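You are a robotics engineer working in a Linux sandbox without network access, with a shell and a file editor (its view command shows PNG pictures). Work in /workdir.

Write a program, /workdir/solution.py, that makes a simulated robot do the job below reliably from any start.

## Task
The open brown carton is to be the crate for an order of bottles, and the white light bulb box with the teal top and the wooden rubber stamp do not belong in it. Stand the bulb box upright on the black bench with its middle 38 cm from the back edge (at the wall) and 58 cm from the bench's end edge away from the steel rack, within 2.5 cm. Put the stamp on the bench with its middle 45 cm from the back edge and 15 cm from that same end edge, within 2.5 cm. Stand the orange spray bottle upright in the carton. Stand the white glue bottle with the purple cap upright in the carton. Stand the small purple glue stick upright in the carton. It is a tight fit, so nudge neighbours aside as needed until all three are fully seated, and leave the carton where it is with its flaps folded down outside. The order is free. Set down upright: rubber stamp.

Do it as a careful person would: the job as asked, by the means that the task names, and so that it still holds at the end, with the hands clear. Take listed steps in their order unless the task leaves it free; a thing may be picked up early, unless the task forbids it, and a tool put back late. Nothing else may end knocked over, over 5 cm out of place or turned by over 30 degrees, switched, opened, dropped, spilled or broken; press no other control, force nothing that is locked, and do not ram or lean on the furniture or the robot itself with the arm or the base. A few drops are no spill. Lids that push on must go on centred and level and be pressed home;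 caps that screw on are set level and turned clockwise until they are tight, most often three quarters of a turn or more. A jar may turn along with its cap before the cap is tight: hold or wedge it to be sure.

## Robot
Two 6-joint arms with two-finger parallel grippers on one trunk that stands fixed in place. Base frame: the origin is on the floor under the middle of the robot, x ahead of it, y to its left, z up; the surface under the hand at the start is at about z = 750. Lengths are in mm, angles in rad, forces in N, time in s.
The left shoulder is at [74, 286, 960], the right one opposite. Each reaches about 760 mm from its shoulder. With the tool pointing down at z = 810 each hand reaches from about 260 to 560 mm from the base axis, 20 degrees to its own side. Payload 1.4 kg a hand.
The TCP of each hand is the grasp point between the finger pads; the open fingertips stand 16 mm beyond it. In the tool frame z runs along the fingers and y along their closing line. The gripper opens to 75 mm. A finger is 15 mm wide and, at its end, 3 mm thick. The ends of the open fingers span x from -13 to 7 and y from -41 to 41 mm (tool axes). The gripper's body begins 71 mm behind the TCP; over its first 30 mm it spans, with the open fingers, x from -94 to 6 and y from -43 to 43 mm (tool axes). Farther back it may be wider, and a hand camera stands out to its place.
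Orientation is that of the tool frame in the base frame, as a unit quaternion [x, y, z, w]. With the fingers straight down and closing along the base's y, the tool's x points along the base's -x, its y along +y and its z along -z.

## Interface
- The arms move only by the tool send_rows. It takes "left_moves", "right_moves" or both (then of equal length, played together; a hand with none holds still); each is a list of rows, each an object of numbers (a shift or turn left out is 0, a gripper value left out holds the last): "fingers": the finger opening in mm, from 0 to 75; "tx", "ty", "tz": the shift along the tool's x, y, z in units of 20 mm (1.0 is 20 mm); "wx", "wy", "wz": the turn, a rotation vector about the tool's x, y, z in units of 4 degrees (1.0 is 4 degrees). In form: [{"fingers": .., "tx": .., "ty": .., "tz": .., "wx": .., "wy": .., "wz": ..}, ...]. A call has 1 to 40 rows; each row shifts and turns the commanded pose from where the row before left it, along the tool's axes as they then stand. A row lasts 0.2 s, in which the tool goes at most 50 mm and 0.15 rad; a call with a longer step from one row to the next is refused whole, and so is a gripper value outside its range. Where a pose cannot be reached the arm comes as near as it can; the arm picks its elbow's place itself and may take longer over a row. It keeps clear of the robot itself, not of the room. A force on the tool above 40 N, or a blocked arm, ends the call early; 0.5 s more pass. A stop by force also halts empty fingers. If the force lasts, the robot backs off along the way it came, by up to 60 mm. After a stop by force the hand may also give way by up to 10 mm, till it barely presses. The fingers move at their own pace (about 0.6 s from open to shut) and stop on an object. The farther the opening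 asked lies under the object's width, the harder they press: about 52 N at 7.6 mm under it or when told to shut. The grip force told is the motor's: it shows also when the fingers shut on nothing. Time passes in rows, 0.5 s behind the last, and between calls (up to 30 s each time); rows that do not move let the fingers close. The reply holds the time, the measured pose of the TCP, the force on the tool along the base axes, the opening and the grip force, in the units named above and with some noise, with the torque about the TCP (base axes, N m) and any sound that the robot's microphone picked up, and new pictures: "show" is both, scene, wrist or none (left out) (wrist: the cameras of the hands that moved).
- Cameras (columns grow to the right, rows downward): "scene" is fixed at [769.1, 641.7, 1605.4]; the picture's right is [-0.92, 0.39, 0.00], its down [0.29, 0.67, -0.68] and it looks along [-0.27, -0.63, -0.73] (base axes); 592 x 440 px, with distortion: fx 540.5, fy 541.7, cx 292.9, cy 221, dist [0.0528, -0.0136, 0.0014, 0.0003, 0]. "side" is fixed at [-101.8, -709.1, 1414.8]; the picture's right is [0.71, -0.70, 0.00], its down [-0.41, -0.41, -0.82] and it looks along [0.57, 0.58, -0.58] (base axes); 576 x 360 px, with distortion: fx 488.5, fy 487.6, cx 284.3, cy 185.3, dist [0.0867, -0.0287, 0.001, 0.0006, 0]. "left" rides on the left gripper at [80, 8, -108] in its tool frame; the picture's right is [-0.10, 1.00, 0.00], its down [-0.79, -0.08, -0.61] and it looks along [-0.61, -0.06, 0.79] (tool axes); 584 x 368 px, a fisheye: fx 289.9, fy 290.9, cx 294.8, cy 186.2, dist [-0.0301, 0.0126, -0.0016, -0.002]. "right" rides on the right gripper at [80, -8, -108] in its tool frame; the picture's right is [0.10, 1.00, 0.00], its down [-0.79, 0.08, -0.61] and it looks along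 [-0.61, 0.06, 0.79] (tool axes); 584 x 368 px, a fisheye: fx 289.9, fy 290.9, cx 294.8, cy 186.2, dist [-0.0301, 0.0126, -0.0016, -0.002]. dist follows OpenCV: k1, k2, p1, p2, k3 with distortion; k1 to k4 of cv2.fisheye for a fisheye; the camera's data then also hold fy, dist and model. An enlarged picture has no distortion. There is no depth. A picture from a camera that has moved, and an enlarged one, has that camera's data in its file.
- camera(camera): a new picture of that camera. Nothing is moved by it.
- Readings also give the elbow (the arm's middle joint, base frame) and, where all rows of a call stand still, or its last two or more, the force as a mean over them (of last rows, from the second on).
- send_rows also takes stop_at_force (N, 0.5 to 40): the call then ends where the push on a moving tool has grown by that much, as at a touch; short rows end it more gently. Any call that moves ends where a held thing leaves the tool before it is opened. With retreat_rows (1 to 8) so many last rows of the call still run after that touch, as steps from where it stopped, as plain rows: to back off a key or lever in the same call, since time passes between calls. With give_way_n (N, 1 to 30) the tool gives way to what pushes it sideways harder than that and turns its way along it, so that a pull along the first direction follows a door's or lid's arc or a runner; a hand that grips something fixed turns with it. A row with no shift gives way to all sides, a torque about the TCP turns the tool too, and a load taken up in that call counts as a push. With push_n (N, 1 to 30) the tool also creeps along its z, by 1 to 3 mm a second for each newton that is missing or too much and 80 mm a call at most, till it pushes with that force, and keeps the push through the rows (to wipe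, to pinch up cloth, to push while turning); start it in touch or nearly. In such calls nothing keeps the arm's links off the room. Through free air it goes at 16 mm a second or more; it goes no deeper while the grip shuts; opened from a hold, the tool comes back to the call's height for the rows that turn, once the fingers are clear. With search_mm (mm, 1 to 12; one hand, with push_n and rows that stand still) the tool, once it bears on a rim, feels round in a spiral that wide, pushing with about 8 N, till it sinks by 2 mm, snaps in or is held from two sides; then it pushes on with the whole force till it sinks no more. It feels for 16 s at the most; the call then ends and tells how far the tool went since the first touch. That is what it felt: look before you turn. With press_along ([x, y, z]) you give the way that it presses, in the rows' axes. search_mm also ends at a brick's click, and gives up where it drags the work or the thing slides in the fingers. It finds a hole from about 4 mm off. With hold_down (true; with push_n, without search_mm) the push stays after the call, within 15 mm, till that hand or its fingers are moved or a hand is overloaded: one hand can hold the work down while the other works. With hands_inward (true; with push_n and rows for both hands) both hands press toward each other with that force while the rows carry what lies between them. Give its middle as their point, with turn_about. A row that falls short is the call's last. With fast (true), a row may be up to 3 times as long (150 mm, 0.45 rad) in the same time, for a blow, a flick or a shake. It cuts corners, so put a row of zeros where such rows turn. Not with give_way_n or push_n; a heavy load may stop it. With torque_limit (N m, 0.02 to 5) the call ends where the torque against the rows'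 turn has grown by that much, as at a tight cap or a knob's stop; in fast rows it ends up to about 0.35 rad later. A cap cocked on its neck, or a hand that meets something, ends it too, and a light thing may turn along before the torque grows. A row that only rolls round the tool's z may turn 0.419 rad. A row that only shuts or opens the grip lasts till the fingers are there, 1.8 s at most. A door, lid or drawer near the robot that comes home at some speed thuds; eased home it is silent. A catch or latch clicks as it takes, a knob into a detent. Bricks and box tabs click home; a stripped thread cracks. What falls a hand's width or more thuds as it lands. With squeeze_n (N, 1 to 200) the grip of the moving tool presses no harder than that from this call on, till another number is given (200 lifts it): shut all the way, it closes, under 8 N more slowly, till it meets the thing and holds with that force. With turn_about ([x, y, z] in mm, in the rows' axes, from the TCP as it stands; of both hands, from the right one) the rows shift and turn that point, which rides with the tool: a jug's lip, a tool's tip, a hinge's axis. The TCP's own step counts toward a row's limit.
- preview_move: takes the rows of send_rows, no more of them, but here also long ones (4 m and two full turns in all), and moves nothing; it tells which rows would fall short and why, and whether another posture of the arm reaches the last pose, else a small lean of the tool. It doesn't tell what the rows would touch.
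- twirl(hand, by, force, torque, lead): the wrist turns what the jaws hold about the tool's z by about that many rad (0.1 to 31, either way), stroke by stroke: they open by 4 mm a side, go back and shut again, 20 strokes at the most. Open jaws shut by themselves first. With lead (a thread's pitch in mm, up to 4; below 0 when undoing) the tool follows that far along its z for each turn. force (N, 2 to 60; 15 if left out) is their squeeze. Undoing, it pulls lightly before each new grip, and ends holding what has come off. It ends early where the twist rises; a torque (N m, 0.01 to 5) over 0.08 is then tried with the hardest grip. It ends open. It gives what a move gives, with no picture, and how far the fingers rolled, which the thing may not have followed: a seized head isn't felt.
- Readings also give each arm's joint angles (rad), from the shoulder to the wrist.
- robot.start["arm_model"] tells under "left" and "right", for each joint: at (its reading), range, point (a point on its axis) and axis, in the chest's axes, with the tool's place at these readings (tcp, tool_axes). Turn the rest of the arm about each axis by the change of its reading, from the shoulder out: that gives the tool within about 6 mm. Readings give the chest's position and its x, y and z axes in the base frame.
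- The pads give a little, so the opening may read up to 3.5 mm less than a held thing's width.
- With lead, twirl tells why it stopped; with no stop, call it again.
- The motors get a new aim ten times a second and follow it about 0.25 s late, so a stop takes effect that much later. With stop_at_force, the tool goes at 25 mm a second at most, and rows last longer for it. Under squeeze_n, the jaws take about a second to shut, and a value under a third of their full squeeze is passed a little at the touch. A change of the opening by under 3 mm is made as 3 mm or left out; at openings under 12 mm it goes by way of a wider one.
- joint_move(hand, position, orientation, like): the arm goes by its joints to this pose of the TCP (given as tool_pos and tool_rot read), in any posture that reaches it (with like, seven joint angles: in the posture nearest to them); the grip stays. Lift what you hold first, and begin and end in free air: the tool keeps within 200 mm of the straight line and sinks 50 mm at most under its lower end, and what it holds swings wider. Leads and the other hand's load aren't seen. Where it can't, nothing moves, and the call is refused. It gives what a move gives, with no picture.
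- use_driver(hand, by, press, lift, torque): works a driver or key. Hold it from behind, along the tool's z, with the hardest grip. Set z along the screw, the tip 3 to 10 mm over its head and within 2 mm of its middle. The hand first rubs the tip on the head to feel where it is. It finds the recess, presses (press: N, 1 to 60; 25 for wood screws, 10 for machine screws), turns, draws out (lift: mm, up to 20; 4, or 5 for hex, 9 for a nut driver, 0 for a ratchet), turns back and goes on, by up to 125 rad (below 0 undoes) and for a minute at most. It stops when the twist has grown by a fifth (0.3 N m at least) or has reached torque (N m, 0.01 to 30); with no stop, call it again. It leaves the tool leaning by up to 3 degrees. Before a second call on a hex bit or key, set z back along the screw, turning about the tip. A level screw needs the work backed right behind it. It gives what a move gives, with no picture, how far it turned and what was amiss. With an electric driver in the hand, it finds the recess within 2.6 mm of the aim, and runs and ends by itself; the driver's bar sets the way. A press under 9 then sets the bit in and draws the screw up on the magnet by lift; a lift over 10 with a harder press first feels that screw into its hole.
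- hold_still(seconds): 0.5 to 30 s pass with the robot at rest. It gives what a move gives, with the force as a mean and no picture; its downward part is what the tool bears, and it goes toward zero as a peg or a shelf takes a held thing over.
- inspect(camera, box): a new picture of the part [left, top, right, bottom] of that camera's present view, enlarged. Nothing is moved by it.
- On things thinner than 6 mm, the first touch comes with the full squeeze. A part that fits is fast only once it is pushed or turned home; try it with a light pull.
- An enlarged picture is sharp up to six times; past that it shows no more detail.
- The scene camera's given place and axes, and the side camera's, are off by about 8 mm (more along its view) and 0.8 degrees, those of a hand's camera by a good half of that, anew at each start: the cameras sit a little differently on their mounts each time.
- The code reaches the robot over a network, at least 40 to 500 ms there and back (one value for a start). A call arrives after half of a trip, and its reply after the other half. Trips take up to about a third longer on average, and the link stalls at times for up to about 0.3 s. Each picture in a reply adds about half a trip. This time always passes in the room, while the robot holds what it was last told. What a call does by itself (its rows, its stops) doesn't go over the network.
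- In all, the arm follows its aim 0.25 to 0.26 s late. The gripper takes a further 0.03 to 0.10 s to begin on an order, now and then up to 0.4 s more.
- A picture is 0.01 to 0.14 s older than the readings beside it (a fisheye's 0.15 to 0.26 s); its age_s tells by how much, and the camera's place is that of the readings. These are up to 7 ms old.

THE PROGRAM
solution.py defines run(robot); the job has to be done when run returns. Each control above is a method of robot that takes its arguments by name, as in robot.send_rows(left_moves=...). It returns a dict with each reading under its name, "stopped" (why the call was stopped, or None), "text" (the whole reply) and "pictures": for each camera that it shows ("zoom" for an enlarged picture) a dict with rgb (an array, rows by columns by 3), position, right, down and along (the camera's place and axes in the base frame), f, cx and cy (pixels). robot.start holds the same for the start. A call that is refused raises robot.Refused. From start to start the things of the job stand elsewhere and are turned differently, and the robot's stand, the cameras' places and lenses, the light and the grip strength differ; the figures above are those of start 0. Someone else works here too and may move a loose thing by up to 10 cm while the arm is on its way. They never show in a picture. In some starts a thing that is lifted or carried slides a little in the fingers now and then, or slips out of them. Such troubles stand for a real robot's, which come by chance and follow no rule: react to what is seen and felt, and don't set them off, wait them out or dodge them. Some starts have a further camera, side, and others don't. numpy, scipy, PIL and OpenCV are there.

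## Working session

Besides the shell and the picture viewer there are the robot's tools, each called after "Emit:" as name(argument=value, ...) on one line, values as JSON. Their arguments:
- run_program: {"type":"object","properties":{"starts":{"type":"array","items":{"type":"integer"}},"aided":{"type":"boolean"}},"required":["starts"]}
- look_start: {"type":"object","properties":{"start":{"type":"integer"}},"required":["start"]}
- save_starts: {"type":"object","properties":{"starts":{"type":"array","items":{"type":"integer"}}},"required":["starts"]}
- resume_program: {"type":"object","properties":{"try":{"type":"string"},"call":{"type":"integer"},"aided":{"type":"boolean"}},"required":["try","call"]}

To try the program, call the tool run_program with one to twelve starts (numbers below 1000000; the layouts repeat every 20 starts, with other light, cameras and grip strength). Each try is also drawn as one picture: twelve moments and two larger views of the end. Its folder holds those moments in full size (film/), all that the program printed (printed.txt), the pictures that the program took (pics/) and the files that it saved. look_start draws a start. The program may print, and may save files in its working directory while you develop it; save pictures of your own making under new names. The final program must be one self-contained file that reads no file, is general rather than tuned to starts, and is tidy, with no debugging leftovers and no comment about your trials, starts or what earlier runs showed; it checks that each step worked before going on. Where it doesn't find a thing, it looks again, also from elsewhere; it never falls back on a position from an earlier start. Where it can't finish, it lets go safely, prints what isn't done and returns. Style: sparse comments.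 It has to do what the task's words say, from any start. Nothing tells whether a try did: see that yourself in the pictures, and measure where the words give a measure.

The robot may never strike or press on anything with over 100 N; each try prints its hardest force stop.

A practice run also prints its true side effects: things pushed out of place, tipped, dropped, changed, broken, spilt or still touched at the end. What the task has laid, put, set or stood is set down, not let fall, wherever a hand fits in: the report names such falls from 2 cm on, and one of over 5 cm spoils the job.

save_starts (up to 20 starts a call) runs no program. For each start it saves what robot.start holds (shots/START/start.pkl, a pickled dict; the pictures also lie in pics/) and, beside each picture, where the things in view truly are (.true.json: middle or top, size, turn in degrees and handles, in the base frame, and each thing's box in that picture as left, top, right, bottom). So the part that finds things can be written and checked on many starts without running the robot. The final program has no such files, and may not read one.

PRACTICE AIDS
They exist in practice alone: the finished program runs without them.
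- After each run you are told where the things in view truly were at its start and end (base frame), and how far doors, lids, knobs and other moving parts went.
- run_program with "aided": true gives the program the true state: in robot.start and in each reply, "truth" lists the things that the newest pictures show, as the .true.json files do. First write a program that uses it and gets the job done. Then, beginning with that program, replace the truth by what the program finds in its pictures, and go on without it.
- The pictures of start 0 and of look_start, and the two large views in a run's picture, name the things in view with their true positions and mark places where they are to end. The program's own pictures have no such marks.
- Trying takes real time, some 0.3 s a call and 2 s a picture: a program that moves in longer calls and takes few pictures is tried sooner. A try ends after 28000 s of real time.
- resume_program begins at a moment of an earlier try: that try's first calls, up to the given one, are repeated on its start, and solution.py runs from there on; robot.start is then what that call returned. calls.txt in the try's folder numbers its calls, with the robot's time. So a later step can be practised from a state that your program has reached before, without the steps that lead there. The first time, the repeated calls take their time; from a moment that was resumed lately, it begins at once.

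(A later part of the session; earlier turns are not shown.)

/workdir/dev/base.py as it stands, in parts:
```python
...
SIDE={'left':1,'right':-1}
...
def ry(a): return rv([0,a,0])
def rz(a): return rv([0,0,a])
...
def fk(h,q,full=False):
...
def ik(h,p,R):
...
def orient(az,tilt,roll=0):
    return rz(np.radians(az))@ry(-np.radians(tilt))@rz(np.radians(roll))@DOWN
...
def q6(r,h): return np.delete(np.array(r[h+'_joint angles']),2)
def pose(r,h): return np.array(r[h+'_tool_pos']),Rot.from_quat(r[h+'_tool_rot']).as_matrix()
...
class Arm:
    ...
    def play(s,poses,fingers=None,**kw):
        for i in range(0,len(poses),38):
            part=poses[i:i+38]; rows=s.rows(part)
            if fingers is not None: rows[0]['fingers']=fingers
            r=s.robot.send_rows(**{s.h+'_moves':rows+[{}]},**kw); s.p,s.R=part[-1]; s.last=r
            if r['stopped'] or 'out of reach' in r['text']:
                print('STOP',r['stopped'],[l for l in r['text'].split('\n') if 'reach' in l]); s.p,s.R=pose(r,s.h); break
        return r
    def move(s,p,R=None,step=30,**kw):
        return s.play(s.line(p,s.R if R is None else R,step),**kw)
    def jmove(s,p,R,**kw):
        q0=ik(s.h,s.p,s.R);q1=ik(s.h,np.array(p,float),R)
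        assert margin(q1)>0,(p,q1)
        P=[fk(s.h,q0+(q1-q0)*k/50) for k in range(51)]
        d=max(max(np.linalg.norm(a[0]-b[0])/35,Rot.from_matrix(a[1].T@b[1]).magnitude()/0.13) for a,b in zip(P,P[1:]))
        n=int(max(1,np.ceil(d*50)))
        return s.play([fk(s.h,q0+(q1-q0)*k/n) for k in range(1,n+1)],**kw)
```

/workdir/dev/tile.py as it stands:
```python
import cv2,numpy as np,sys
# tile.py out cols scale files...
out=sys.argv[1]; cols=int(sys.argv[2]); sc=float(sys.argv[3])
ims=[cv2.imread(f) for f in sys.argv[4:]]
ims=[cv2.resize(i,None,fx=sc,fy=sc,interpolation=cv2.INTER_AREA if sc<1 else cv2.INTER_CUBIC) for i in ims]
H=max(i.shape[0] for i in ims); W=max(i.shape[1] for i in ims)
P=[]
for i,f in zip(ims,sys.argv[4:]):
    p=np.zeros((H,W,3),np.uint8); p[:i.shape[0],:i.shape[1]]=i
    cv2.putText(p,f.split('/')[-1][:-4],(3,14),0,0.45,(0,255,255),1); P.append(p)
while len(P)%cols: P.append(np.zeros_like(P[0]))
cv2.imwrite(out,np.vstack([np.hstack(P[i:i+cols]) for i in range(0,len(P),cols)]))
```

View /workdir/dev/t.png

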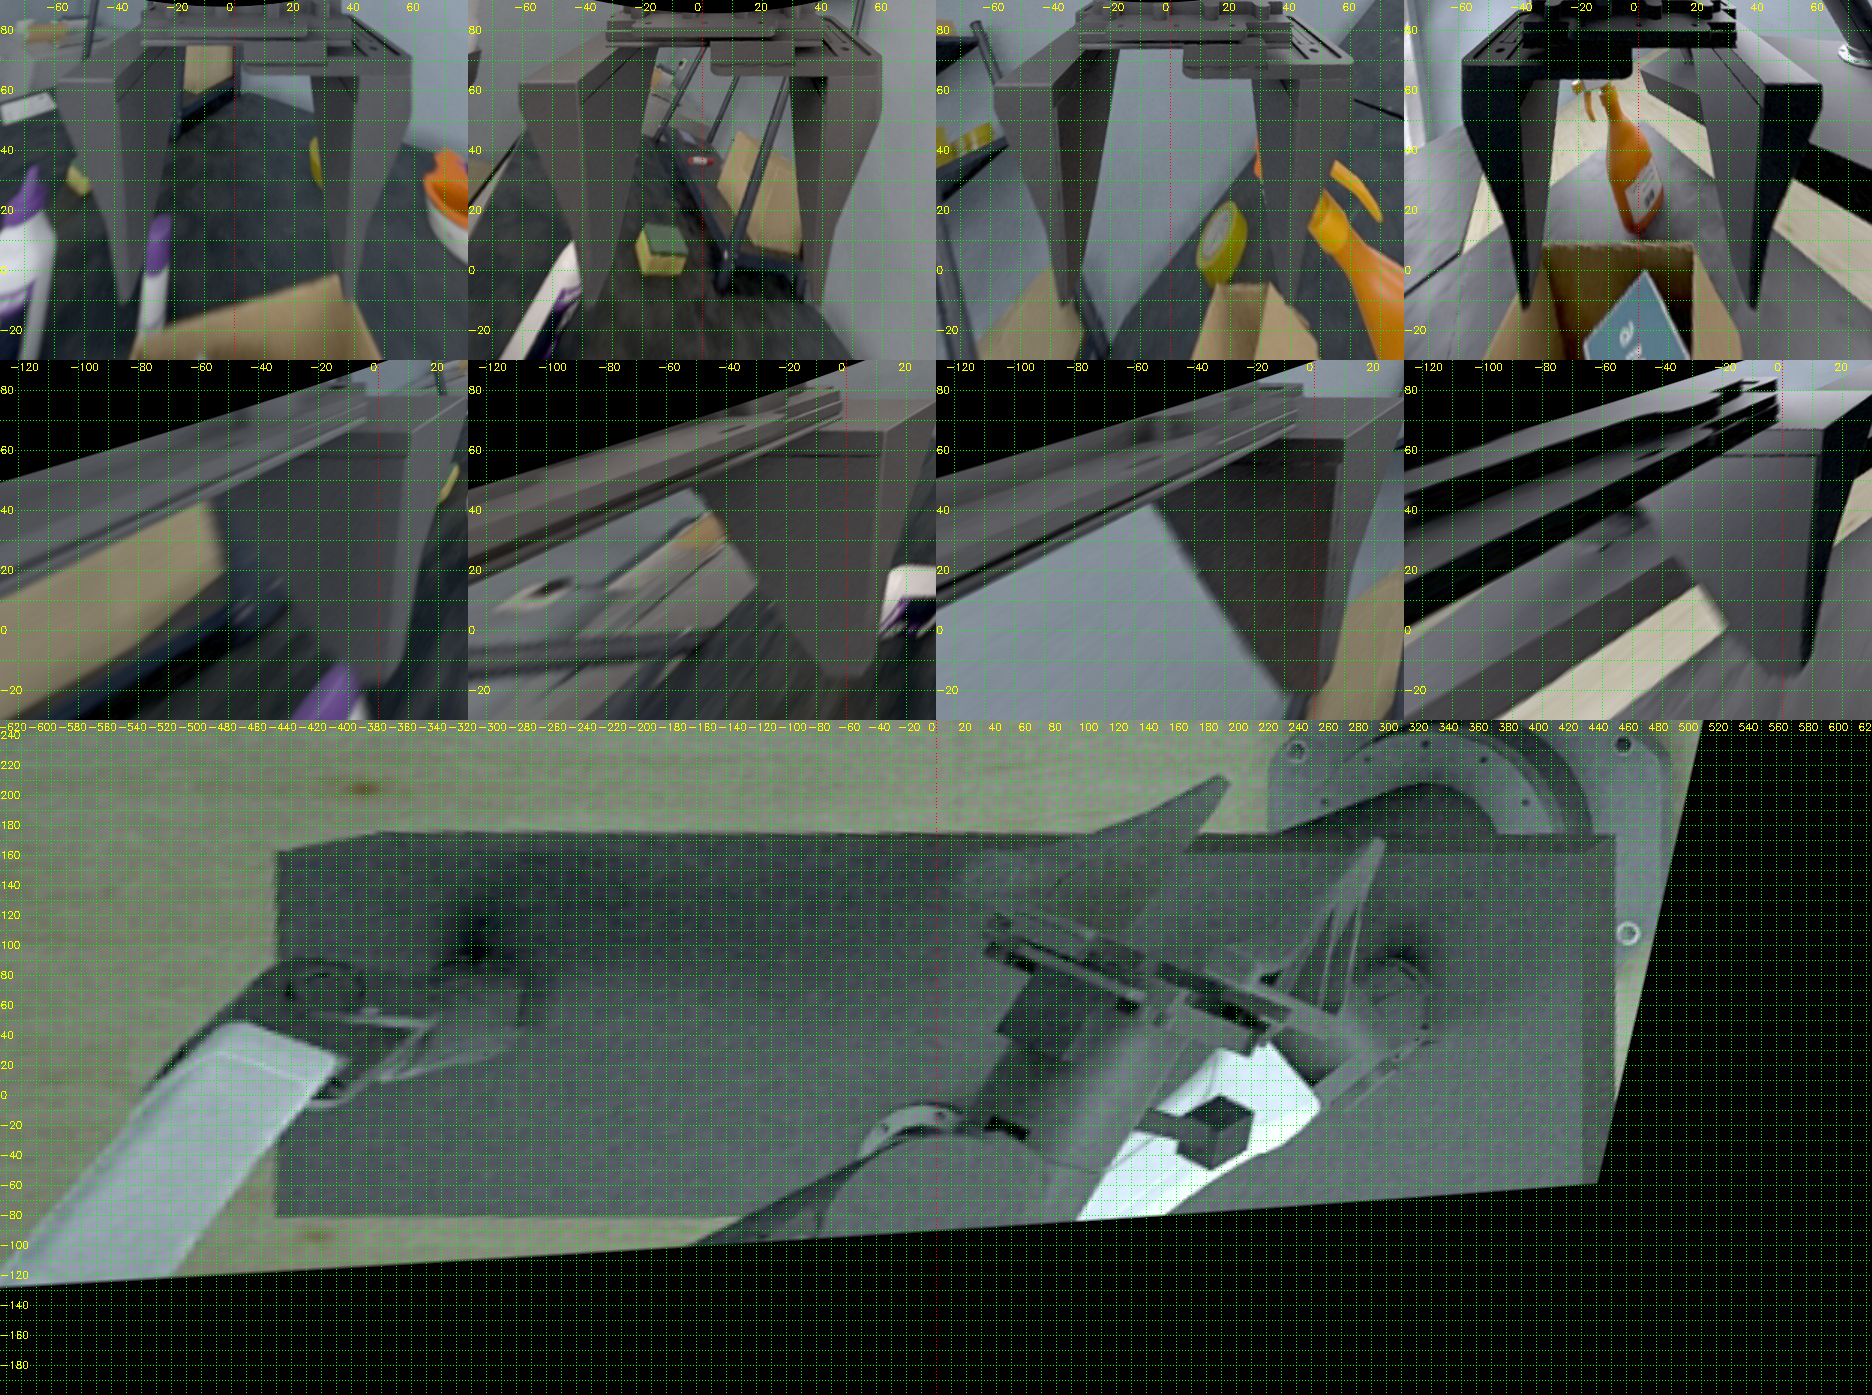

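```bash
cd /workdir
cat > dev/p_fric.py <<'E'
def run(robot):
    np.set_printoptions(precision=2,suppress=True,linewidth=170)
    s=robot.start; T={t['name']:t for t in s['truth']}
    A={h:Arm(robot,h) for h in SIDE}
    for h,a in A.items():
        az=np.degrees(np.arctan2(a.p[1]-300*SIDE[h],a.p[0]-60))
        a.move(a.p+[0,0,30],rz(np.radians(az))@ry(-0.2)@rz(-np.radians(az))@a.R)
        a.move(a.p+[0,0,80],rz(np.radians(az))@ry(-0.4)@rz(-np.radians(az))@a.R)
        a.jmove([330,330*SIDE[h],1150],orient(0,52))
    a=A['left']; h='left'
    def show(tag,r): print(tag,'dq',np.degrees(q6(r,h)-ik(h,a.p,a.R)),'dp',pose(r,h)[0]-a.p,'F',r[h+'_wrist_force'],r[h+'_grip_width'],r[h+'_grasp_force'],r['stopped'])
    def steps():
        q0=ik(h,a.p,a.R); qm=q6(a.last,h)
        for d in (0,.25,.5,.75,1,1.5,2,1.75,1.5,1.25,1,.5,0,0):
            r=a.play([fk(h,q0+np.radians(d))]); print(d,np.degrees(q6(r,h)-q0))
    show('arrive',a.jmove([520,200,1060],orient(-10,50)))
    show('hold',robot.hold_still(seconds=3))
    steps()
    t=T['small spray bottle']; y=np.radians(t['yaw']); g=np.array(t['centre'])+[8.3*np.cos(y),8.3*np.sin(y),0]; g[2]=960
    R=orient((t['yaw']+90)%180-90,45)
    show('pre',a.jmove(g+[0,0,80],R)); show('at',a.move(g,step=15,show='wrist'))
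    show('shut',a.play([(a.p,a.R)]*4,fingers=0,show='both'))
    for dz in (5,5,5,5,10,30,60): show(f'up{dz}',a.move(a.p+[0,0,dz],step=15))
    r=robot.hold_still(seconds=2); show('hold',r); print(r['text'])
    r=a.play([(a.p,a.R)],show='both'); print([t for t in r['truth'] if t['name']=='small spray bottle'],pose(r,h)[0])
    steps()
    for dz in (60,30,10,5,5,5,5,5): show(f'down{dz}',a.move(a.p-[0,0,dz],step=15))
    show('open',a.play([(a.p,a.R)]*3,fingers=60,show='both'))
    show('up',a.move(a.p+[0,0,80],show='both'))
E
cat dev/base.py dev/p_fric.py > solution.py
```

```text
(no output)
```

Emit:
run_program(starts=[19], aided=true)

```text
start 19: the program ran to its end; ended at 72 s after 58 calls; force stops 0; side effects: none; picture: runs/006_start19/film.png
truly, at the start (base frame, mm): light bulb box middle [502.0, 22.0, 808.0], turned -90.0 degrees; black bench top top [810.0, 40.0, 750.0], turned -90.0 degrees; rubber stamp middle [551.0, 71.0, 792.0], turned -90.0 degrees; small spray bottle middle [517.0, 360.0, 862.0], turned -161.0 degrees; glue bottle middle [424.0, -238.0, 837.0], turned -98.0 degrees; glue stick middle [643.0, -154.0, 798.0], turned -168.0 degrees; order carton left flap middle [489.0, 91.0, 846.0], turned to 255.0 degrees (shut 0.0, open 125.0); order carton front flap middle [464.0, -16.0, 843.0], turned to 255.0 degrees (shut 0.0, open 125.0); order carton middle [530.0, 50.0, 810.0], turned -45.0 degrees; order carton back flap middle [596.0, 116.0, 843.0], turned to 255.0 degrees (shut 0.0, open 125.0); order carton right flap middle [571.0, 9.0, 846.0], turned to 255.0 degrees (shut 0.0, open 125.0); small spray bottle trigger middle [546.0, 370.0, 930.0], turned to -0.0 degrees (shut 0.0, open 20.0)
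truly, at the end (base frame, mm): light bulb box middle [502.0, 22.0, 808.0], turned -90.0 degrees; black bench top top [810.0, 40.0, 750.0], turned -90.0 degrees; rubber stamp middle [551.0, 71.0, 792.0], turned -90.0 degrees; small spray bottle middle [501.0, 351.0, 862.0], turned -160.0 degrees; glue bottle middle [424.0, -238.0, 837.0], turned -98.0 degrees; glue stick middle [643.0, -154.0, 798.0], turned -168.0 degrees; small spray bottle trigger middle [530.0, 362.0, 930.0], turned to -0.0 degrees (shut 0.0, open 20.0); order carton back flap middle [596.0, 116.0, 843.0], turned to 255.0 degrees (shut 0.0, open 125.0); order carton left flap middle [489.0, 91.0, 846.0], turned to 255.0 degrees (shut 0.0, open 125.0); order carton middle [530.0, 50.0, 810.0], turned -45.0 degrees; order carton right flap middle [571.0, 9.0, 846.0], turned to 255.0 degrees (shut 0.0, open 125.0); order carton front flap middle [464.0, -16.0, 843.0], turned to 255.0 degrees (shut 0.0, open 125.0)
truly, parts that move: order carton left flap turns from 0 (shut) to 125 (open) degrees: 255 at the start, 255 to 255 on the way, 255 at the end; order carton front flap turns from 0 (shut) to 125 (open) degrees: 255 at the start, 255 to 255 on the way, 255 at the end; order carton back flap turns from 0 (shut) to 125 (open) degrees: 255 at the start, 255 to 255 on the way, 255 at the end; order carton right flap turns from 0 (shut) to 125 (open) degrees: 255 at the start, 255 to 255 on the way, 255 at the end; small spray bottle trigger turns from 0 (shut) to 20 (open) degrees: -0 at the start, -0 to -0 on the way, -0 at the end
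os: [495.9, 356.5, 1055.2]
left_tool_rot: [-0.15, 0.928, 0.066, 0.335]
left_wrist_force: [-4.4, -0.7, -7.9]
left_mean force: [-4.64, -0.14, -8.03]
left_moment: [0.12, -0.19, -0.02]
left_grip_width: 23.8
left_grasp_force: 59.0
left_joint angles: [-0.08, 0.211, 0.0, 1.398, 0.853, 1.747, 0.178]
left_elbow: [135.2, 306.0, 1218.0]
right_tool_pos: [328.7, -331.1, 1148.5]
right_tool_rot: [0.002, 0.901, 0.0, 0.434]
right_wrist_force: [0.9, 0.7, 0.5]
right_mean force: [0.41, 0.55, 0.23]
right_moment: [0.01, 0.02, -0.02]
right_grip_width: 75.0
right_grasp_force: 0.1
right_joint angles: [-0.185, -0.473, 0.0, 1.705, 1.018, 1.426, -0.113]
right_elbow: [-39.1, -281.0, 1194.8]
chest position: [0.1, 0.0, 959.9]
chest axes: [[1.0, 0.0, -0.0001], [0.0, 1.0, -0.0001], [0.0001, 0.0001, 1.0]]
[{'name': 'small spray bottle', 'centre': [494.0, 356.0, 951.0], 'size': [99.0, 52.0, 225.0], 'yaw': -160.0, 'tilt': 6, 'foot_top_z': [834.0, 1067.0]}] [ 495.9  356.5 1055.2]
0 [-0.05  0.54  2.41  2.2  -0.08 -0.14]
0.25 [ 0.12  0.94  2.29  2.54 -0.08  0.09]
0.5 [0.41 1.17 2.29 2.83 0.21 0.43]
0.75 [0.75 1.57 2.29 3.11 0.61 0.78]
1 [1.04 1.74 2.29 3.34 0.84 1.06]
1.5 [1.21 2.37 2.69 4.15 0.84 1.47]
2 [1.84 2.77 2.92 4.15 1.41 1.98]
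1.75 [1.84 2.77 2.92 4.15 1.41 1.75]
1.5 [1.61 2.66 2.92 3.92 1.13 1.58]
1.25 [1.33 2.66 2.92 3.74 0.84 1.47]
1 [1.16 2.66 2.81 3.63 0.72 1.18]
0.5 [0.64 2.54 2.29 3.34 0.32 0.84]
0 [0.35 2.37 1.89 3.23 0.21 0.55]
0 [0.35 2.37 1.89 3.23 0.21 0.55]
down60 dq [0.35 2.31 0.71 3.78 0.21 0.43] dp [-14.15  -3.6  -30.1 ] F [6.4, 0.4, -2.5] 23.8 58.8 None
down30 dq [0.24 1.86 0.19 2.69 0.21 0.38] dp [ -9.75  -2.4  -21.2 ] F [6.9, 1.2, -0.7] 23.8 59.5 None
down10 dq [ 0.24  1.17 -0.45  2.75  0.32  0.38] dp [ -7.45  -2.2  -11.8 ] F [5.7, 0.3, 0.7] 23.8 59.6 None
down5 dq [ 0.24  0.31 -0.3   2.95  0.21  0.38] dp [-9.25 -2.1  -7.4 ] F [3.9, -1.4, 2.7] 23.8 58.8 None
down5 dq [ 0.24  0.   -0.82  3.67  0.21  0.26] dp [-9.45 -2.   -2.7 ] F [3.2, -0.7, 5.8] 23.8 59.4 None
down5 dq [ 0.24 -0.5  -0.64  2.78  0.32  0.09] dp [-7.05 -1.2   1.8 ] F [1.3, -1.0, 5.1] 23.8 58.8 None
down5 dq [ 0.24 -0.73 -1.34  3.32  0.44 -0.02] dp [-6.35 -1.    6.4 ] F [2.8, -0.6, 7.8] 23.8 58.8 None
down5 dq [ 0.24 -1.28 -1.29  3.06  0.61 -0.14] dp [-5.05 -0.4  11.  ] F [0.7, -0.6, 8.5] 23.8 58.9 None
open dq [ 0.35 -1.39 -1.4   3.23  0.72 -0.14] dp [-5.05 -1.2  12.2 ] F [0.6, 0.0, -0.4] 59.8 0.0 None
up dq [ 0.24  0.13  0.54 -0.06  0.21 -0.14] dp [-1.35 -1.3  -4.9 ] F [-0.8, 0.7, -2.7] 59.8 0.1 None
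```

```bash
cd /workdir; cat runs/006_start19/printed.txt | grep -v "^right\|^chest"
```

```text
arrive dq [-0.09 -0.86  0.58  0.54 -0.18 -0.07] dp [-4.8  1.1  1.1] F [-4.6, 1.1, -2.1] 75.0 0.1 None
hold dq [-0.09 -0.86  0.58  0.54 -0.18 -0.07] dp [-4.7  1.   1.3] F [-4.8, 0.8, -2.0] 75.0 0.0 None
0 [-0.09 -0.86  0.58  0.54 -0.18 -0.07]
0.25 [ 0.31 -0.4   0.46  0.54  0.39  0.45]
0.5 [ 0.42 -0.4   0.69  0.36  0.28  0.45]
0.75 [0.71 0.12 0.69 0.76 0.79 0.96]
1 [0.94 0.23 0.81 0.76 0.79 0.96]
1.5 [1.63 0.75 1.26 1.28 1.71 1.36]
2 [1.91 1.44 1.61 1.85 2.   2.05]
1.75 [1.86 1.44 1.61 1.85 2.   1.94]
1.5 [1.63 1.44 1.61 1.85 1.71 1.65]
1.25 [1.63 1.44 1.61 1.45 1.71 1.65]
1 [1.34 1.32 1.49 1.17 1.31 1.13]
0.5 [0.94 1.21 0.4  0.76 1.02 0.68]
0 [0.42 0.81 0.29 0.48 0.62 0.16]
0 [0.42 0.81 0.29 0.48 0.62 0.16]
pre dq [ 0.01  0.04 -0.4  -0.52 -0.19 -0.54] dp [ 3.15 -0.1   3.4 ] F [2.7, -0.1, 1.4] 75.0 0.1 None
at dq [-0.05 -0.62 -0.54  0.51 -0.19 -0.25] dp [0.65 0.1  6.8 ] F [0.8, -0.5, 2.0] 75.0 0.0 None
shut dq [-0.16 -0.51 -0.43  0.34  0.15 -0.71] dp [0.15 2.   6.  ] F [-1.5, 0.2, 2.2] 23.8 59.3 None
up5 dq [-0.16 -0.27  0.34 -0.6   0.15 -0.71] dp [0.15 2.4  1.3 ] F [-0.1, -0.7, -0.4] 23.8 58.8 None
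up5 dq [-0.05 -0.06  0.84 -0.51  0.15 -0.65] dp [-2.25  1.4  -3.4 ] F [-3.3, -0.5, -4.3] 23.8 59.0 None
up5 dq [-0.05  0.14  1.19 -0.31  0.15 -0.54] dp [-4.25  1.2  -8.  ] F [-3.4, -0.7, -3.7] 23.8 58.8 None
up5 dq [-0.05  0.31  1.44  0.58  0.04 -0.31] dp [ -7.95   0.3  -12.3 ] F [-3.9, 0.6, -4.1] 23.8 59.9 None
up10 dq [-0.05  0.48  1.97  1.89 -0.19 -0.31] dp [-15.25  -0.7  -21.5 ] F [-4.5, 0.3, -7.0] 23.8 59.3 None
up30 dq [ 0.01  0.94  2.03  2.46 -0.08 -0.14] dp [-15.35  -1.7  -25.1 ] F [-3.0, 1.0, -7.3] 23.8 58.9 None
up60 dq [-0.05  0.54  2.41  2.2  -0.08 -0.14] dp [-13.35  -0.8  -24.9 ] F [-4.1, -0.3, -8.8] 23.8 59.0 None
hold dq [-0.05  0.54  2.41  2.2  -0.08 -0.14] dp [-13.25  -0.8  -24.8 ] F [-4.4, -0.7, -7.9] 23.8 59.0 None
t: 45.6
left_tool_pos: [495.9, 356.5, 1055.2]
left_tool_rot: [-0.15, 0.928, 0.066, 0.335]
left_wrist_force: [-4.4, -0.7, -7.9]
left_mean force: [-4.64, -0.14, -8.03]
left_moment: [0.12, -0.19, -0.02]
left_grip_width: 23.8
left_grasp_force: 59.0
left_joint angles: [-0.08, 0.211, 0.0, 1.398, 0.853, 1.747, 0.178]
left_elbow: [135.2, 306.0, 1218.0]
[{'name': 'small spray bottle', 'centre': [494.0, 356.0, 951.0], 'size': [99.0, 52.0, 225.0], 'yaw': -160.0, 'tilt': 6, 'foot_top_z': [834.0, 1067.0]}] [ 495.9  356.5 1055.2]
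0 [-0.05  0.54  2.41  2.2  -0.08 -0.14]
0.25 [ 0.12  0.94  2.29  2.54 -0.08  0.09]
0.5 [0.41 1.17 2.29 2.83 0.21 0.43]
0.75 [0.75 1.57 2.29 3.11 0.61 0.78]
1 [1.04 1.74 2.29 3.34 0.84 1.06]
1.5 [1.21 2.37 2.69 4.15 0.84 1.47]
2 [1.84 2.77 2.92 4.15 1.41 1.98]
1.75 [1.84 2.77 2.92 4.15 1.41 1.75]
1.5 [1.61 2.66 2.92 3.92 1.13 1.58]
1.25 [1.33 2.66 2.92 3.74 0.84 1.47]
1 [1.16 2.66 2.81 3.63 0.72 1.18]
0.5 [0.64 2.54 2.29 3.34 0.32 0.84]
0 [0.35 2.37 1.89 3.23 0.21 0.55]
0 [0.35 2.37 1.89 3.23 0.21 0.55]
down60 dq [0.35 2.31 0.71 3.78 0.21 0.43] dp [-14.15  -3.6  -30.1 ] F [6.4, 0.4, -2.5] 23.8 58.8 None
down30 dq [0.24 1.86 0.19 2.69 0.21 0.38] dp [ -9.75  -2.4  -21.2 ] F [6.9, 1.2, -0.7] 23.8 59.5 None
down10 dq [ 0.24  1.17 -0.45  2.75  0.32  0.38] dp [ -7.45  -2.2  -11.8 ] F [5.7, 0.3, 0.7] 23.8 59.6 None
down5 dq [ 0.24  0.31 -0.3   2.95  0.21  0.38] dp [-9.25 -2.1  -7.4 ] F [3.9, -1.4, 2.7] 23.8 58.8 None
down5 dq [ 0.24  0.   -0.82  3.67  0.21  0.26] dp [-9.45 -2.   -2.7 ] F [3.2, -0.7, 5.8] 23.8 59.4 None
down5 dq [ 0.24 -0.5  -0.64  2.78  0.32  0.09] dp [-7.05 -1.2   1.8 ] F [1.3, -1.0, 5.1] 23.8 58.8 None
down5 dq [ 0.24 -0.73 -1.34  3.32  0.44 -0.02] dp [-6.35 -1.    6.4 ] F [2.8, -0.6, 7.8] 23.8 58.8 None
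down5 dq [ 0.24 -1.28 -1.29  3.06  0.61 -0.14] dp [-5.05 -0.4  11.  ] F [0.7, -0.6, 8.5] 23.8 58.9 None
open dq [ 0.35 -1.39 -1.4   3.23  0.72 -0.14] dp [-5.05 -1.2  12.2 ] F [0.6, 0.0, -0.4] 59.8 0.0 None
up dq [ 0.24  0.13  0.54 -0.06  0.21 -0.14] dp [-1.35 -1.3  -4.9 ] F [-0.8, 0.7, -2.7] 59.8 0.1 None
```

```bash
cd /workdir
cat > parts/1_geometry.py <<'E'
"""Takes a bulb box and a stamp out of a carton and packs three bottles into it.

Outlines of simple solid models are fitted to the pictures. The same fit calibrates the
cameras and the arms, so that grips and paths can be planned against the models.
Lengths are in mm and angles in rad; poses are 4 x 4 matrices, or stacks of them.
"""
import itertools
from dataclasses import dataclass
from functools import lru_cache

import cv2
import numpy as np
from scipy.sparse.csgraph import dijkstra
from scipy.spatial import ConvexHull
from scipy.spatial.transform import Rotation
from scipy.special import expit

DEG = np.pi / 180
X, Y, Z = range(3)
BENCH_Z = 750.0


class Trouble(Exception):
    """A step did not work; the job goes on from a new look at the bench."""


# ---------------------------------------------------------------- poses

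def shift(x=0.0, y=0.0, z=0.0):
    offset = np.stack(np.broadcast_arrays(x, y, z), -1)
    pose = np.tile(np.eye(4), offset.shape[:-1] + (1, 1))
    pose[..., :3, 3] = offset
    return pose


def turn(axis, angle):
    i, j = (axis + 1) % 3, (axis + 2) % 3
    pose = np.tile(np.eye(4), np.shape(angle) + (1, 1))
    pose[..., i, i] = pose[..., j, j] = np.cos(angle)
    pose[..., j, i] = np.sin(angle)
    pose[..., i, j] = -np.sin(angle)
    return pose


def inverse(pose):
    return np.linalg.inv(pose)


def apply(pose, points):
    return points @ np.swapaxes(pose[..., :3, :3], -1, -2) + pose[..., None, :3, 3]


def nudge(pose, step):
    """Shifts a pose and turns it about its own origin, both in the outer axes."""
    step = np.asarray(step, float)
    spin = Rotation.from_rotvec(step[..., 3:].reshape(-1, 3)).as_matrix()
    spun = spin.reshape(step.shape[:-1] + (3, 3)) @ pose[..., :3, :3]
    moved = np.tile(np.eye(4), spun.shape[:-2] + (1, 1))
    moved[..., :3, :3] = spun
    moved[..., :3, 3] = pose[..., :3, 3] + step[..., :3]
    return moved


def between(start, end):
    """The step for which nudge(start, step) is end."""
    spin = end[..., :3, :3] @ np.swapaxes(start[..., :3, :3], -1, -2)
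    vector = Rotation.from_matrix(spin.reshape(-1, 3, 3)).as_rotvec()
    return np.concatenate([end[..., :3, 3] - start[..., :3, 3], vector.reshape(spin.shape[:-1])], -1)


def norm(vectors):
    return np.linalg.norm(vectors, axis=-1)


def unit(vectors):
    return vectors / norm(vectors)[..., None]


def lean(pose):
    return np.arccos(np.clip(pose[..., Z, Z], -1, 1))


def heading(pose):
    return np.arctan2(pose[..., Y, X], pose[..., X, X])


def combinations(*values):
    return [grid.ravel() for grid in np.meshgrid(*values, indexing="ij")]


def pointing(azimuth, tilt):
    """The tool with its fingers tilted from straight down toward an azimuth."""
    return turn(Z, azimuth) @ turn(Y, np.pi - np.asarray(tilt))


# ---------------------------------------------------------------- arm kinematics

SIDES = {"left": 1, "right": -1}
JOINT_LOW = np.array([-1.5, -1.535, 0.42, -1.535, 0.035, -2.059])
JOINT_HIGH = np.array([1.9, 2.059, 2.9, 1.535, 3.106, 2.059])
UPPER_ARM, FOREARM, WRIST_DROP = 264.0, (245.0, 60.0), 74.0
WRIST_TO_TCP = np.array([44.0, 0.0, 166.3])


def arm_base(hand):
    return np.array([60.0, 300.0 * SIDES[hand], 960.0])


def link_poses(hand, joints):
    """Poses of the upper arm, the forearm, the wrist and the tool."""
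    side = SIDES[hand]
    swing, shoulder, elbow, pitch, yaw, roll = np.moveaxis(joints, -1, 0)
    upper = shift(*arm_base(hand)) @ turn(Z, -side * swing) @ shift(20) @ turn(Y, shoulder)
    fore = upper @ shift(z=UPPER_ARM) @ turn(Y, elbow - np.pi / 2)
    wrist = fore @ shift(FOREARM[0], 0, FOREARM[1]) @ turn(Y, pitch - np.pi / 2)
    tool = (wrist @ shift(z=-WRIST_DROP) @ turn(X, side * (yaw - np.pi / 2)) @ turn(Z, side * roll)
            @ turn(Y, np.pi) @ shift(*WRIST_TO_TCP))
    return upper, fore, wrist, tool


def joints_for(hand, tool):
    """Joint angles with the elbow up; NaN where the pose is out of reach."""
    side = SIDES[hand]
    centre = tool[..., :3, 3] - tool[..., :3, :3] @ WRIST_TO_TCP - arm_base(hand)
    azimuth = np.arctan2(centre[..., Y], centre[..., X])
    local = turn(Z, -azimuth) @ tool @ turn(Y, np.pi)
    pitch = np.arctan2(local[..., X, Z], local[..., Z, Z])
    yaw = np.arcsin(np.clip(-local[..., Y, Z], -1, 1))
    roll = np.arctan2(local[..., Y, X], local[..., Y, Y])
    out = norm(centre[..., :2]) - 20 + WRIST_DROP * np.sin(pitch)
    up = centre[..., Z] + WRIST_DROP * np.cos(pitch)
    fore = np.hypot(*FOREARM)
    cosine = (out ** 2 + up ** 2 - UPPER_ARM ** 2 - fore ** 2) / (2 * UPPER_ARM * fore)
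    bend = np.arccos(np.where(abs(cosine) <= 1, cosine, np.nan))
    shoulder = np.arctan2(out, up) - np.arctan2(fore * np.sin(bend), UPPER_ARM + fore * np.cos(bend))
    elbow = bend + np.arctan2(FOREARM[1], FOREARM[0])
    return np.stack([-side * azimuth, shoulder, elbow, pitch - shoulder - elbow + np.pi,
                     np.pi / 2 + side * yaw, side * roll], -1)


def joint_room(joints):
    return np.nan_to_num(np.minimum(joints - JOINT_LOW, JOINT_HIGH - joints).min(-1), nan=-1.0)


E
cat > parts/2_shapes.py <<'E'
# ---------------------------------------------------------------- solid models

CARD, ORANGE, WHITE, PURPLE, TEAL, WOOD, PLAIN, NOTHING = range(8)
FAR = 40.0


class Part:
    """A convex solid of one colour."""

    def __init__(self, colour, corners):
        corners = np.array(corners, float)
        hull = ConvexHull(corners)
        self.colour = colour
        self.corners = corners[hull.vertices]
        self.triangles = corners[hull.simplices]
        self.planes = np.unique(hull.equations.round(4), axis=0)
        self.centre = (corners.min(0) + corners.max(0)) / 2
        self.radius = norm(corners - self.centre).max()

    def distance(self, points):
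        planes = self.planes.astype(points.dtype)
        return (points @ planes[:, :3].T + planes[:, 3]).max(-1)


class Solid:
    """A union of convex parts."""

    CELL = 2.0

    def __init__(self, *parts):
        self.parts = parts
        self.corners = np.vstack([part.corners for part in parts])
        self.low, self.high = self.corners.min(0), self.corners.max(0)
        self.centre = (self.low + self.high) / 2
        self.field = None

    @lru_cache(maxsize=None)
    def skin(self, spacing):
        """Points all over the surface."""
        found = []
        for triangle in np.vstack([part.triangles for part in self.parts]):
            count = int(2 * norm(triangle - np.roll(triangle, 1, 0)).max() / spacing) + 1
            a, b = combinations(*[np.linspace(0, 1, count + 1)] * 2)
            found.append(np.stack([a, b, 1 - a - b], 1)[a + b < 1.001] @ triangle)
        points = np.vstack(found)
        points = points[np.min([part.distance(points) for part in self.parts], 0) > -0.5]
        points = points[np.argsort(-norm(points - self.centre), kind="stable")]
        return points[np.unique((points // spacing).astype(int), axis=0, return_index=True)[1]]

    def distance(self, points):
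        """Signed distance from the surface, up to FAR."""
        if len(self.parts) == 1 and len(self.parts[0].planes) <= 6:
            return np.minimum(self.parts[0].distance(points), FAR)
        if self.field is None:
            axes = [np.arange(a - FAR, b + FAR + self.CELL, self.CELL, dtype=np.float32)
                    for a, b in zip(self.low, self.high)]
            layers = np.stack(np.meshgrid(*axes, indexing="ij"), -1)
            self.field = np.minimum([np.min([part.distance(layer) for part in self.parts], 0)
                                     for layer in layers], FAR)
        cells = np.rint((points - self.low + FAR) / self.CELL).astype(np.int32)
        inside = ((cells >= 0) & (cells < self.field.shape)).all(-1)
        distance = np.full(inside.shape, FAR)
        distance[inside] = self.field[tuple(cells[inside].T)]
        return distance


def block(xs, ys, zs):
    return list(itertools.product(xs, ys, zs))


def ring(z, half_x, half_y=None, power=2.0):
    angle = np.arange(24) * 15 * DEG
    cos, sin = np.cos(angle), np.sin(angle)
    scale = (abs(cos) ** power + abs(sin) ** power) ** (-1 / power)
    return np.stack([half_x * cos * scale, (half_y or half_x) * sin * scale, np.full(24, z)], 1)


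def loft(*rings):
    return np.vstack([ring(*sizes) for sizes in rings])


def slab(half_y, *outline):
    return [(x, y, z) for x, z in outline for y in (-half_y, half_y)]


def carton_parts():
    yield Part(CARD, block((-87.5, 87.5), (-52.5, 52.5), (0, 3)))
    for s in (-1, 1):
        yield Part(CARD, block((-87.5, 87.5), (49.5 * s, 52.7 * s), (0, 121.5)))
        yield Part(CARD, block((84.5 * s, 87.6 * s), (-52.5, 52.5), (0, 118.5)))
        yield Part(CARD, [(x, y * s, z) for x in (-86, 86)
                          for y, z in ((50.6, 120.8), (53.1, 121.3), (63.4, 71.5), (65.9, 72))])
        yield Part(CARD, [(x * s, y, z) for y in (-48.2, 48.2)
                          for x, z in ((85.4, 118), (87.9, 118.4), (98.4, 68), (100.9, 68.6))])


KNOB_Z, KNOB_RADIUS = 61.0, 16.5
SOLIDS = {
    "carton": Solid(*carton_parts()),
    "box": Solid(Part(WHITE, block((-30.2, 30.2), (-30.2, 30.2), (0, 109.5))),
                 Part(TEAL, block((-27.5, 27.5), (-27.5, 27.5), (108, 109.8)))),
    "stamp": Solid(Part(WOOD, loft(*[(KNOB_Z + KNOB_RADIUS * np.sin(a), KNOB_RADIUS * np.cos(a))
                                     for a in np.array([-60, -35, -10, 15, 40, 60, 80]) * DEG])),
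                   Part(WOOD, loft((24, 8), (50, 7))),
                   Part(WOOD, block((-31, 31), (-16, 16), (4, 24))),
                   Part(PLAIN, block((-30, 30), (-15, 15), (0, 4)))),
    "stick": Solid(Part(WHITE, loft((0, 12.3), (59, 12.3))),
                   Part(PURPLE, loft((59, 12.5), (94.3, 12.5), (96.5, 9.8)))),
    "glue": Solid(Part(WHITE, loft((0, 30.5, 19.3, 2.7), (5, 33.2, 21.2, 2.7), (95.5, 33.2, 21.2, 2.7),
                                   (106.5, 27.3, 18, 2.5), (133, 10))),
                  Part(PURPLE, loft((132.8, 14.6), (147.6, 14.6))),
                  Part(PURPLE, loft((147.6, 8), (174.5, 3.4)))),
    "spray": Solid(Part(ORANGE, loft((0, 37, 23, 2.6), (4, 41.1, 26.2, 2.6), (79, 41.1, 26.2, 2.6),
                                     (95, 35.3, 22.2, 2.4), (138, 13.5))),
                   Part(ORANGE, loft((135, 13.5), (164, 13.5))),
                   Part(ORANGE, loft((162.7, 16.4), (180, 16.4))),
                   Part(ORANGE, loft((180, 10.7), (198, 10.7))),
                   Part(WHITE, slab(11.6, (-44.4, 205), (-44.4, 221.5), (-41, 224), (17.5, 223),
                                    (30.4, 215.6), (33, 207.6), (14.4, 193.5), (-10, 193.5))),
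                   Part(WHITE, slab(11.6, (14.4, 193.5), (33, 207.6), (39, 185), (33.2, 181.4))),
                   Part(ORANGE, block((-57.3, -44.4), (-7.5, 7.5), (206.4, 221.4))),
                   Part(ORANGE, slab(6.2, (-39.5, 202), (-30.7, 200), (-39.3, 177), (-46.6, 175))),
                   Part(ORANGE, slab(6.2, (-39.3, 177), (-46.6, 175), (-43.5, 155.7), (-38.6, 155.7)))),
}
CARTON_INSIDE = np.array([84.5, 49.5])
CARTON_FLOOR, CARTON_RIM = 3.2, 121.5


@dataclass
class Thing:
    label: str
    colour: int
    mass: float
    balance_z: float
    squeeze: float
    rests: tuple


ON_SIDE = tuple(turn(X, a * DEG) for a in (90, -90))
THINGS = {
    "carton": Thing("carton", CARD, 0.0, 60, 0, ()),
    "box": Thing("bulb box", TEAL, 0.05, 55, 25, ON_SIDE[:1]),
    "stamp": Thing("rubber stamp", WOOD, 0.05, 30, 40, ON_SIDE[:1]),
    "stick": Thing("glue stick", PURPLE, 0.03, 48, 30, ON_SIDE[:1]),
    "glue": Thing("glue bottle", PURPLE, 0.28, 60, 200, ON_SIDE[:1]),
    "spray": Thing("spray bottle", ORANGE, 0.55, 70, 200, ON_SIDE),
}


def finger_parts(side):
    def part(*levels):
        return Part(PLAIN, [(x, side * y, z) for z, slanted, rib, straight, thick in levels
                            for x, y in ((slanted, 0), (slanted, 3.5), (rib, thick),
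                                         (straight, thick), (straight, 0))])
    tip, pad, middle, root = (16, -7, -5, 5, 3.5), (-14, -29, -20, 8, 7.5), (-40, -50, -25, 10, 19), \
        (-56, -76, -60, 12, 23)
    return (part(tip, pad), part(pad, middle), part(middle, root),
            Part(PLAIN, block((-100, 12), (0, 23 * side), (-56, -70))))


FINGERS = {side: Solid(*finger_parts(side)) for side in (-1, 1)}
PALM = Solid(Part(PLAIN, block((-94, 6), (-43, 43), (-66, -101))),
             Part(PLAIN, block((-96, -70), (-16, 16), (-101, -122))),
             Part(PLAIN, loft((-101, 31), (-200, 31)) - [44, 0, 0]))
HAND_CAMERA = Solid(Part(PLAIN, block((-15, 80), (-13, 13), (-113, -126))),
                    Part(PLAIN, slab(20, (71, -116), (87, -100), (104, -117), (87, -134))))
LINKS = (Solid(Part(PLAIN, block((-42, 42), (-42, 42), (-45, 300)))),
         Solid(Part(PLAIN, slab(40, (-42, -35), (-42, 50), (0, 98), (280, 98), (280, 25), (35, -35)))),
         Solid(Part(PLAIN, slab(36, (-35, 35), (35, 35), (100, -40), (100, -106), (30, -106), (-35, -35)))))
TRUNK = (Solid(Part(PLAIN, block((-80, 160), (-450, 450), (800, 853)))),
         Solid(Part(PLAIN, block((-115, -5), (-55, 55), (850, 1900)))))

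# The bench's frame: the origin is the corner between the back edge and the free end edge.
BENCH_DEPTH = 800.0
RACK = Solid(Part(PLAIN, block((-350, 0), (-1500, -790), (0, 1000))))
WALL = Solid(Part(PLAIN, block((0, 100), (-2000, 1000), (0, 1500))))


E
cat > parts/3_vision.py <<'E'
# ---------------------------------------------------------------- pictures

def grey_gains(rgb):
    """Channel gains that make the picture's commonest near-grey neutral."""
    pixels = cv2.blur(rgb, (5, 5)).astype(np.float32)[::3, ::3].reshape(-1, 3)
    logs = np.log(pixels[(pixels.mean(1) > 20) & (pixels.max(1) < 245)] + 2)
    logs -= logs.mean(1, keepdims=True)
    cast = np.zeros(3)
    for radius in (0.25, 0.15, 0.08, 0.05, 0.05):
        near = norm(logs - cast) < radius
        if near.sum() > 20:
            cast = logs[near].mean(0)
    return np.exp(-cast).astype(np.float32)


def tints(pixels):
    logs = np.log(pixels + 6)
    return logs[..., 0] - logs[..., 1], logs[..., 1] - logs[..., 2], pixels.mean(-1)


def likeness(pixels, colour):
    """How well pixels agree with a model colour, from 0 to 1."""
    red, yellow, light = tints(pixels)
    if colour == CARD:
        return (expit((red - 0.08) / 0.03) * expit((0.55 - red) / 0.06)
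                * expit((yellow - 0.15) / 0.05) * expit((1.0 - yellow) / 0.15))
    if colour == ORANGE:
        return expit((red - 0.2) / 0.04) * expit((yellow - 0.7) / 0.15) * expit((light - 35) / 6)
    if colour == WHITE:
        return expit((0.3 - np.hypot(red, yellow)) / 0.05) * expit((light - 55) / 12)
    if colour == PURPLE:
        return expit((red - 0.12) / 0.05) * expit((-yellow - 0.3) / 0.07)
    if colour == TEAL:
        return expit((-red - 0.25) / 0.05)
    return expit((red - 0.3) / 0.04) * expit((yellow - 0.15) / 0.05)


def cast_rays(bodies, rays):
    """Depth, colour and body of the first hit; the bodies are (solid, pose in the camera)."""
    depth = np.full(len(rays), np.inf)
    colour, owner = np.full(len(rays), NOTHING), np.full(len(rays), -1)
    for index, (solid, pose) in enumerate(bodies):
        eye, local = inverse(pose)[:3, 3], rays @ pose[:3, :3]
        for part in solid.parts:
            offset = part.centre - eye
            near = np.nonzero(offset @ offset - (local @ offset) ** 2 < part.radius ** 2)[0]
            if not len(near):
                continue
            slope = local[near] @ part.planes[:, :3].T + 1e-12
            reach = -(part.planes[:, :3] @ eye + part.planes[:, 3]) / slope
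            enter = np.where(slope < 0, reach, -np.inf).max(1)
            hit = (enter < np.where(slope > 0, reach, np.inf).min(1)) & (enter > 0) & (enter < depth[near])
            near = near[hit]
            depth[near], colour[near], owner[near] = enter[hit], part.colour, index
    return depth, colour, owner


@dataclass
class Outline:
    """Points on a body's visible outline: in its own frame, and in the picture."""
    points: np.ndarray
    pixels: np.ndarray
    normals: np.ndarray
    depth: np.ndarray
    colour: np.ndarray

    def __len__(self):
        return len(self.depth)

    def __getitem__(self, keep):
        return Outline(*[field[keep] for field in vars(self).values()])


class View:
    """One picture, with the arms' readings at that time."""

    def __init__(self, camera, picture, gains, joints, openings):
        self.camera, self.joints, self.openings = camera, joints, openings
        self.image = picture["rgb"].astype(np.float32) * gains
        self.size = np.array(self.image.shape[1::-1])
        self.focal = np.array([picture["f"], picture.get("fy", picture["f"])])
        self.middle = np.array([picture["cx"], picture["cy"]])
        self.lens, self.dist = picture.get("model"), picture.get("dist")
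        self.wobble = np.zeros(6)

    def distort(self, flat):
        square = (flat ** 2).sum(-1, keepdims=True)
        if self.lens == "fisheye":
            return flat * np.polyval([*self.dist[::-1], 1], square)
        if self.lens == "radial":
            k1, k2, p1, p2, k3 = self.dist
            square = np.minimum(square, 1.0)
            return (flat * (np.polyval([k3, k2, k1, 1], square) + 2 * (flat @ [p2, p1])[..., None])
                    + square * [p2, p1])
        return flat

    def project(self, points):
        if self.lens == "fisheye":
            off = norm(points[..., :2]) + 1e-9
            flat = points[..., :2] * (np.minimum(np.arctan2(off, points[..., Z]), 1.5) / off)[..., None]
        else:
            flat = points[..., :2] / np.maximum(points[..., Z:], 1e-3)
        return self.distort(flat) * self.focal + self.middle

    def rays(self, pixels):
        flat = wanted = (pixels - self.middle) / self.focal
        for _ in range(4):
            flat = flat + wanted - self.distort(flat)
        if self.lens == "fisheye":
            angle = norm(flat)[:, None] + 1e-9
            return np.hstack([flat * np.sin(angle) / angle, np.cos(angle)])
        return unit(np.hstack([flat, np.ones((len(flat), 1))]))

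    def shows(self, pixels):
        inside = ((pixels > 4) & (pixels < self.size - 5)).all(-1)
        return inside & (norm(pixels - self.middle) < self.focal[0]) if self.lens == "fisheye" else inside

    def sample(self, pixels, image=None):
        return cv2.remap(self.image if image is None else image, pixels.astype(np.float32), None,
                         cv2.INTER_LINEAR, borderMode=cv2.BORDER_REPLICATE)

    def silhouette(self, part, pose, spacing):
        corners = apply(pose, part.corners)
        ahead = unit(corners.mean(0))
        if ahead[Z] < 0.2 or (corners @ ahead).min() < 10:
            return None
        right = unit(np.cross([0, 1, 0], ahead))
        flat = corners @ np.stack([right, np.cross(ahead, right)], 1) / (corners @ ahead)[:, None]
        loop = cv2.convexHull((1000 * flat).astype(np.float32), returnPoints=False)[:, 0]
        loop = np.append(loop, loop[0])
        run = np.append(0, np.cumsum(norm(np.diff(unit(corners[loop]), axis=0)))) * self.focal[0]
        marks = np.arange(spacing / 2, run[-1], spacing)
        edge = np.searchsorted(run, marks) - 1
        along = np.diff(part.corners[loop], axis=0)[edge]
        points = part.corners[loop[edge]] + along * ((marks - run[edge]) / np.diff(run)[edge])[:, None]
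        seen = apply(pose, points)
        pixels = self.project(seen)
        tangent = self.project(apply(pose, points + 0.01 * along)) - pixels + 1e-12
        return points, pixels, unit(tangent[:, ::-1] * [1, -1]), norm(seen), np.full(len(seen), part.colour)

    def outline(self, bodies, index):
        """Where that body's colours end in this picture, if the bodies lie as given."""
        solid, pose = bodies[index]
        extent = norm(solid.high - solid.low) * self.focal[0] / norm(apply(pose, solid.centre[None])[0])
        pieces = [self.silhouette(part, pose, np.clip(extent / 40, 2, 9))
                  for part in solid.parts if part.colour != PLAIN]
        pieces = [piece for piece in pieces if piece is not None]
        if not pieces:
            return []
        line = Outline(*[np.concatenate(field) for field in zip(*pieces)])
        line = line[self.shows(line.pixels)]
        if not len(line):
            return []
        probes = line.pixels + np.array([-1.2, 1.2, 4.0])[:, None, None] * line.normals
        depth, colour, owner = [a.reshape(3, -1) for a in cast_rays(bodies, self.rays(probes.reshape(-1, 2)))]
        own = (owner[0] == index) & (colour[0] == line.colour) & (depth[0] > line.depth - 40)
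        behind = (depth[1:] > line.depth - 6).all(0) | ((owner[1] == index) & (line.colour != WHITE))
        return line[own & behind & (colour[1] != line.colour)]

    def edges(self, line, spread):
        """How far along each normal the colour truly ends, and the evidence for it."""
        reach = np.ceil(min(2.2 * np.max(spread), 45)) + 2
        steps = np.arange(-reach, reach + 0.1, 0.5)
        probes = line.pixels[:, None] + steps[:, None] * line.normals[:, None]
        across = line.normals[:, None, ::-1] * [1, -1]
        profile = sum(self.sample(probes + k * across) for k in (-1, 0, 1)) / 3
        alike = np.zeros(profile.shape[:2])
        for colour in np.unique(line.colour):
            alike[line.colour == colour] = likeness(profile[line.colour == colour], colour)
        drop = profile[:, 2:-6] - profile[:, 6:-2]
        contrast, steps = norm(drop), steps[4:-4]
        by_light = np.isin(line.colour, (WHITE, WOOD))[:, None]
        darker = np.where((line.colour == WOOD)[:, None], contrast, drop.mean(-1))
        ends = np.maximum(1 - alike[:, 8:], by_light * expit((darker - 12) / 4))
        evidence = alike[:, :-8] * ends * contrast / (contrast + 20)
        best = (evidence * np.exp(-0.2 * (steps / np.reshape(spread, (-1, 1))) ** 2)).argmax(1)
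        rows = np.arange(len(line))
        window = np.clip(best[:, None] + np.arange(-2, 3), 1, len(steps) - 2)
        peak = window[rows, contrast[rows[:, None], window].argmax(1)]
        before, at, after = (contrast[rows, peak + k] for k in (-1, 0, 1))
        fine = np.clip(0.5 * (before - after) / np.minimum(before - 2 * at + after, -1e-6), -1, 1)
        return steps[peak] + 0.5 * fine, np.clip(evidence[rows, best] / 0.35, 0, 1)

    def patches(self, colour):
        """Middles and areas of the patches of a colour."""
        mask = (likeness(cv2.blur(self.image, (3, 3)), colour) > 0.5).astype(np.uint8)
        _, _, stats, middles = cv2.connectedComponentsWithStats(mask)
        return middles[1:], stats[1:, cv2.CC_STAT_AREA]


E
```

```text
(no output)
```

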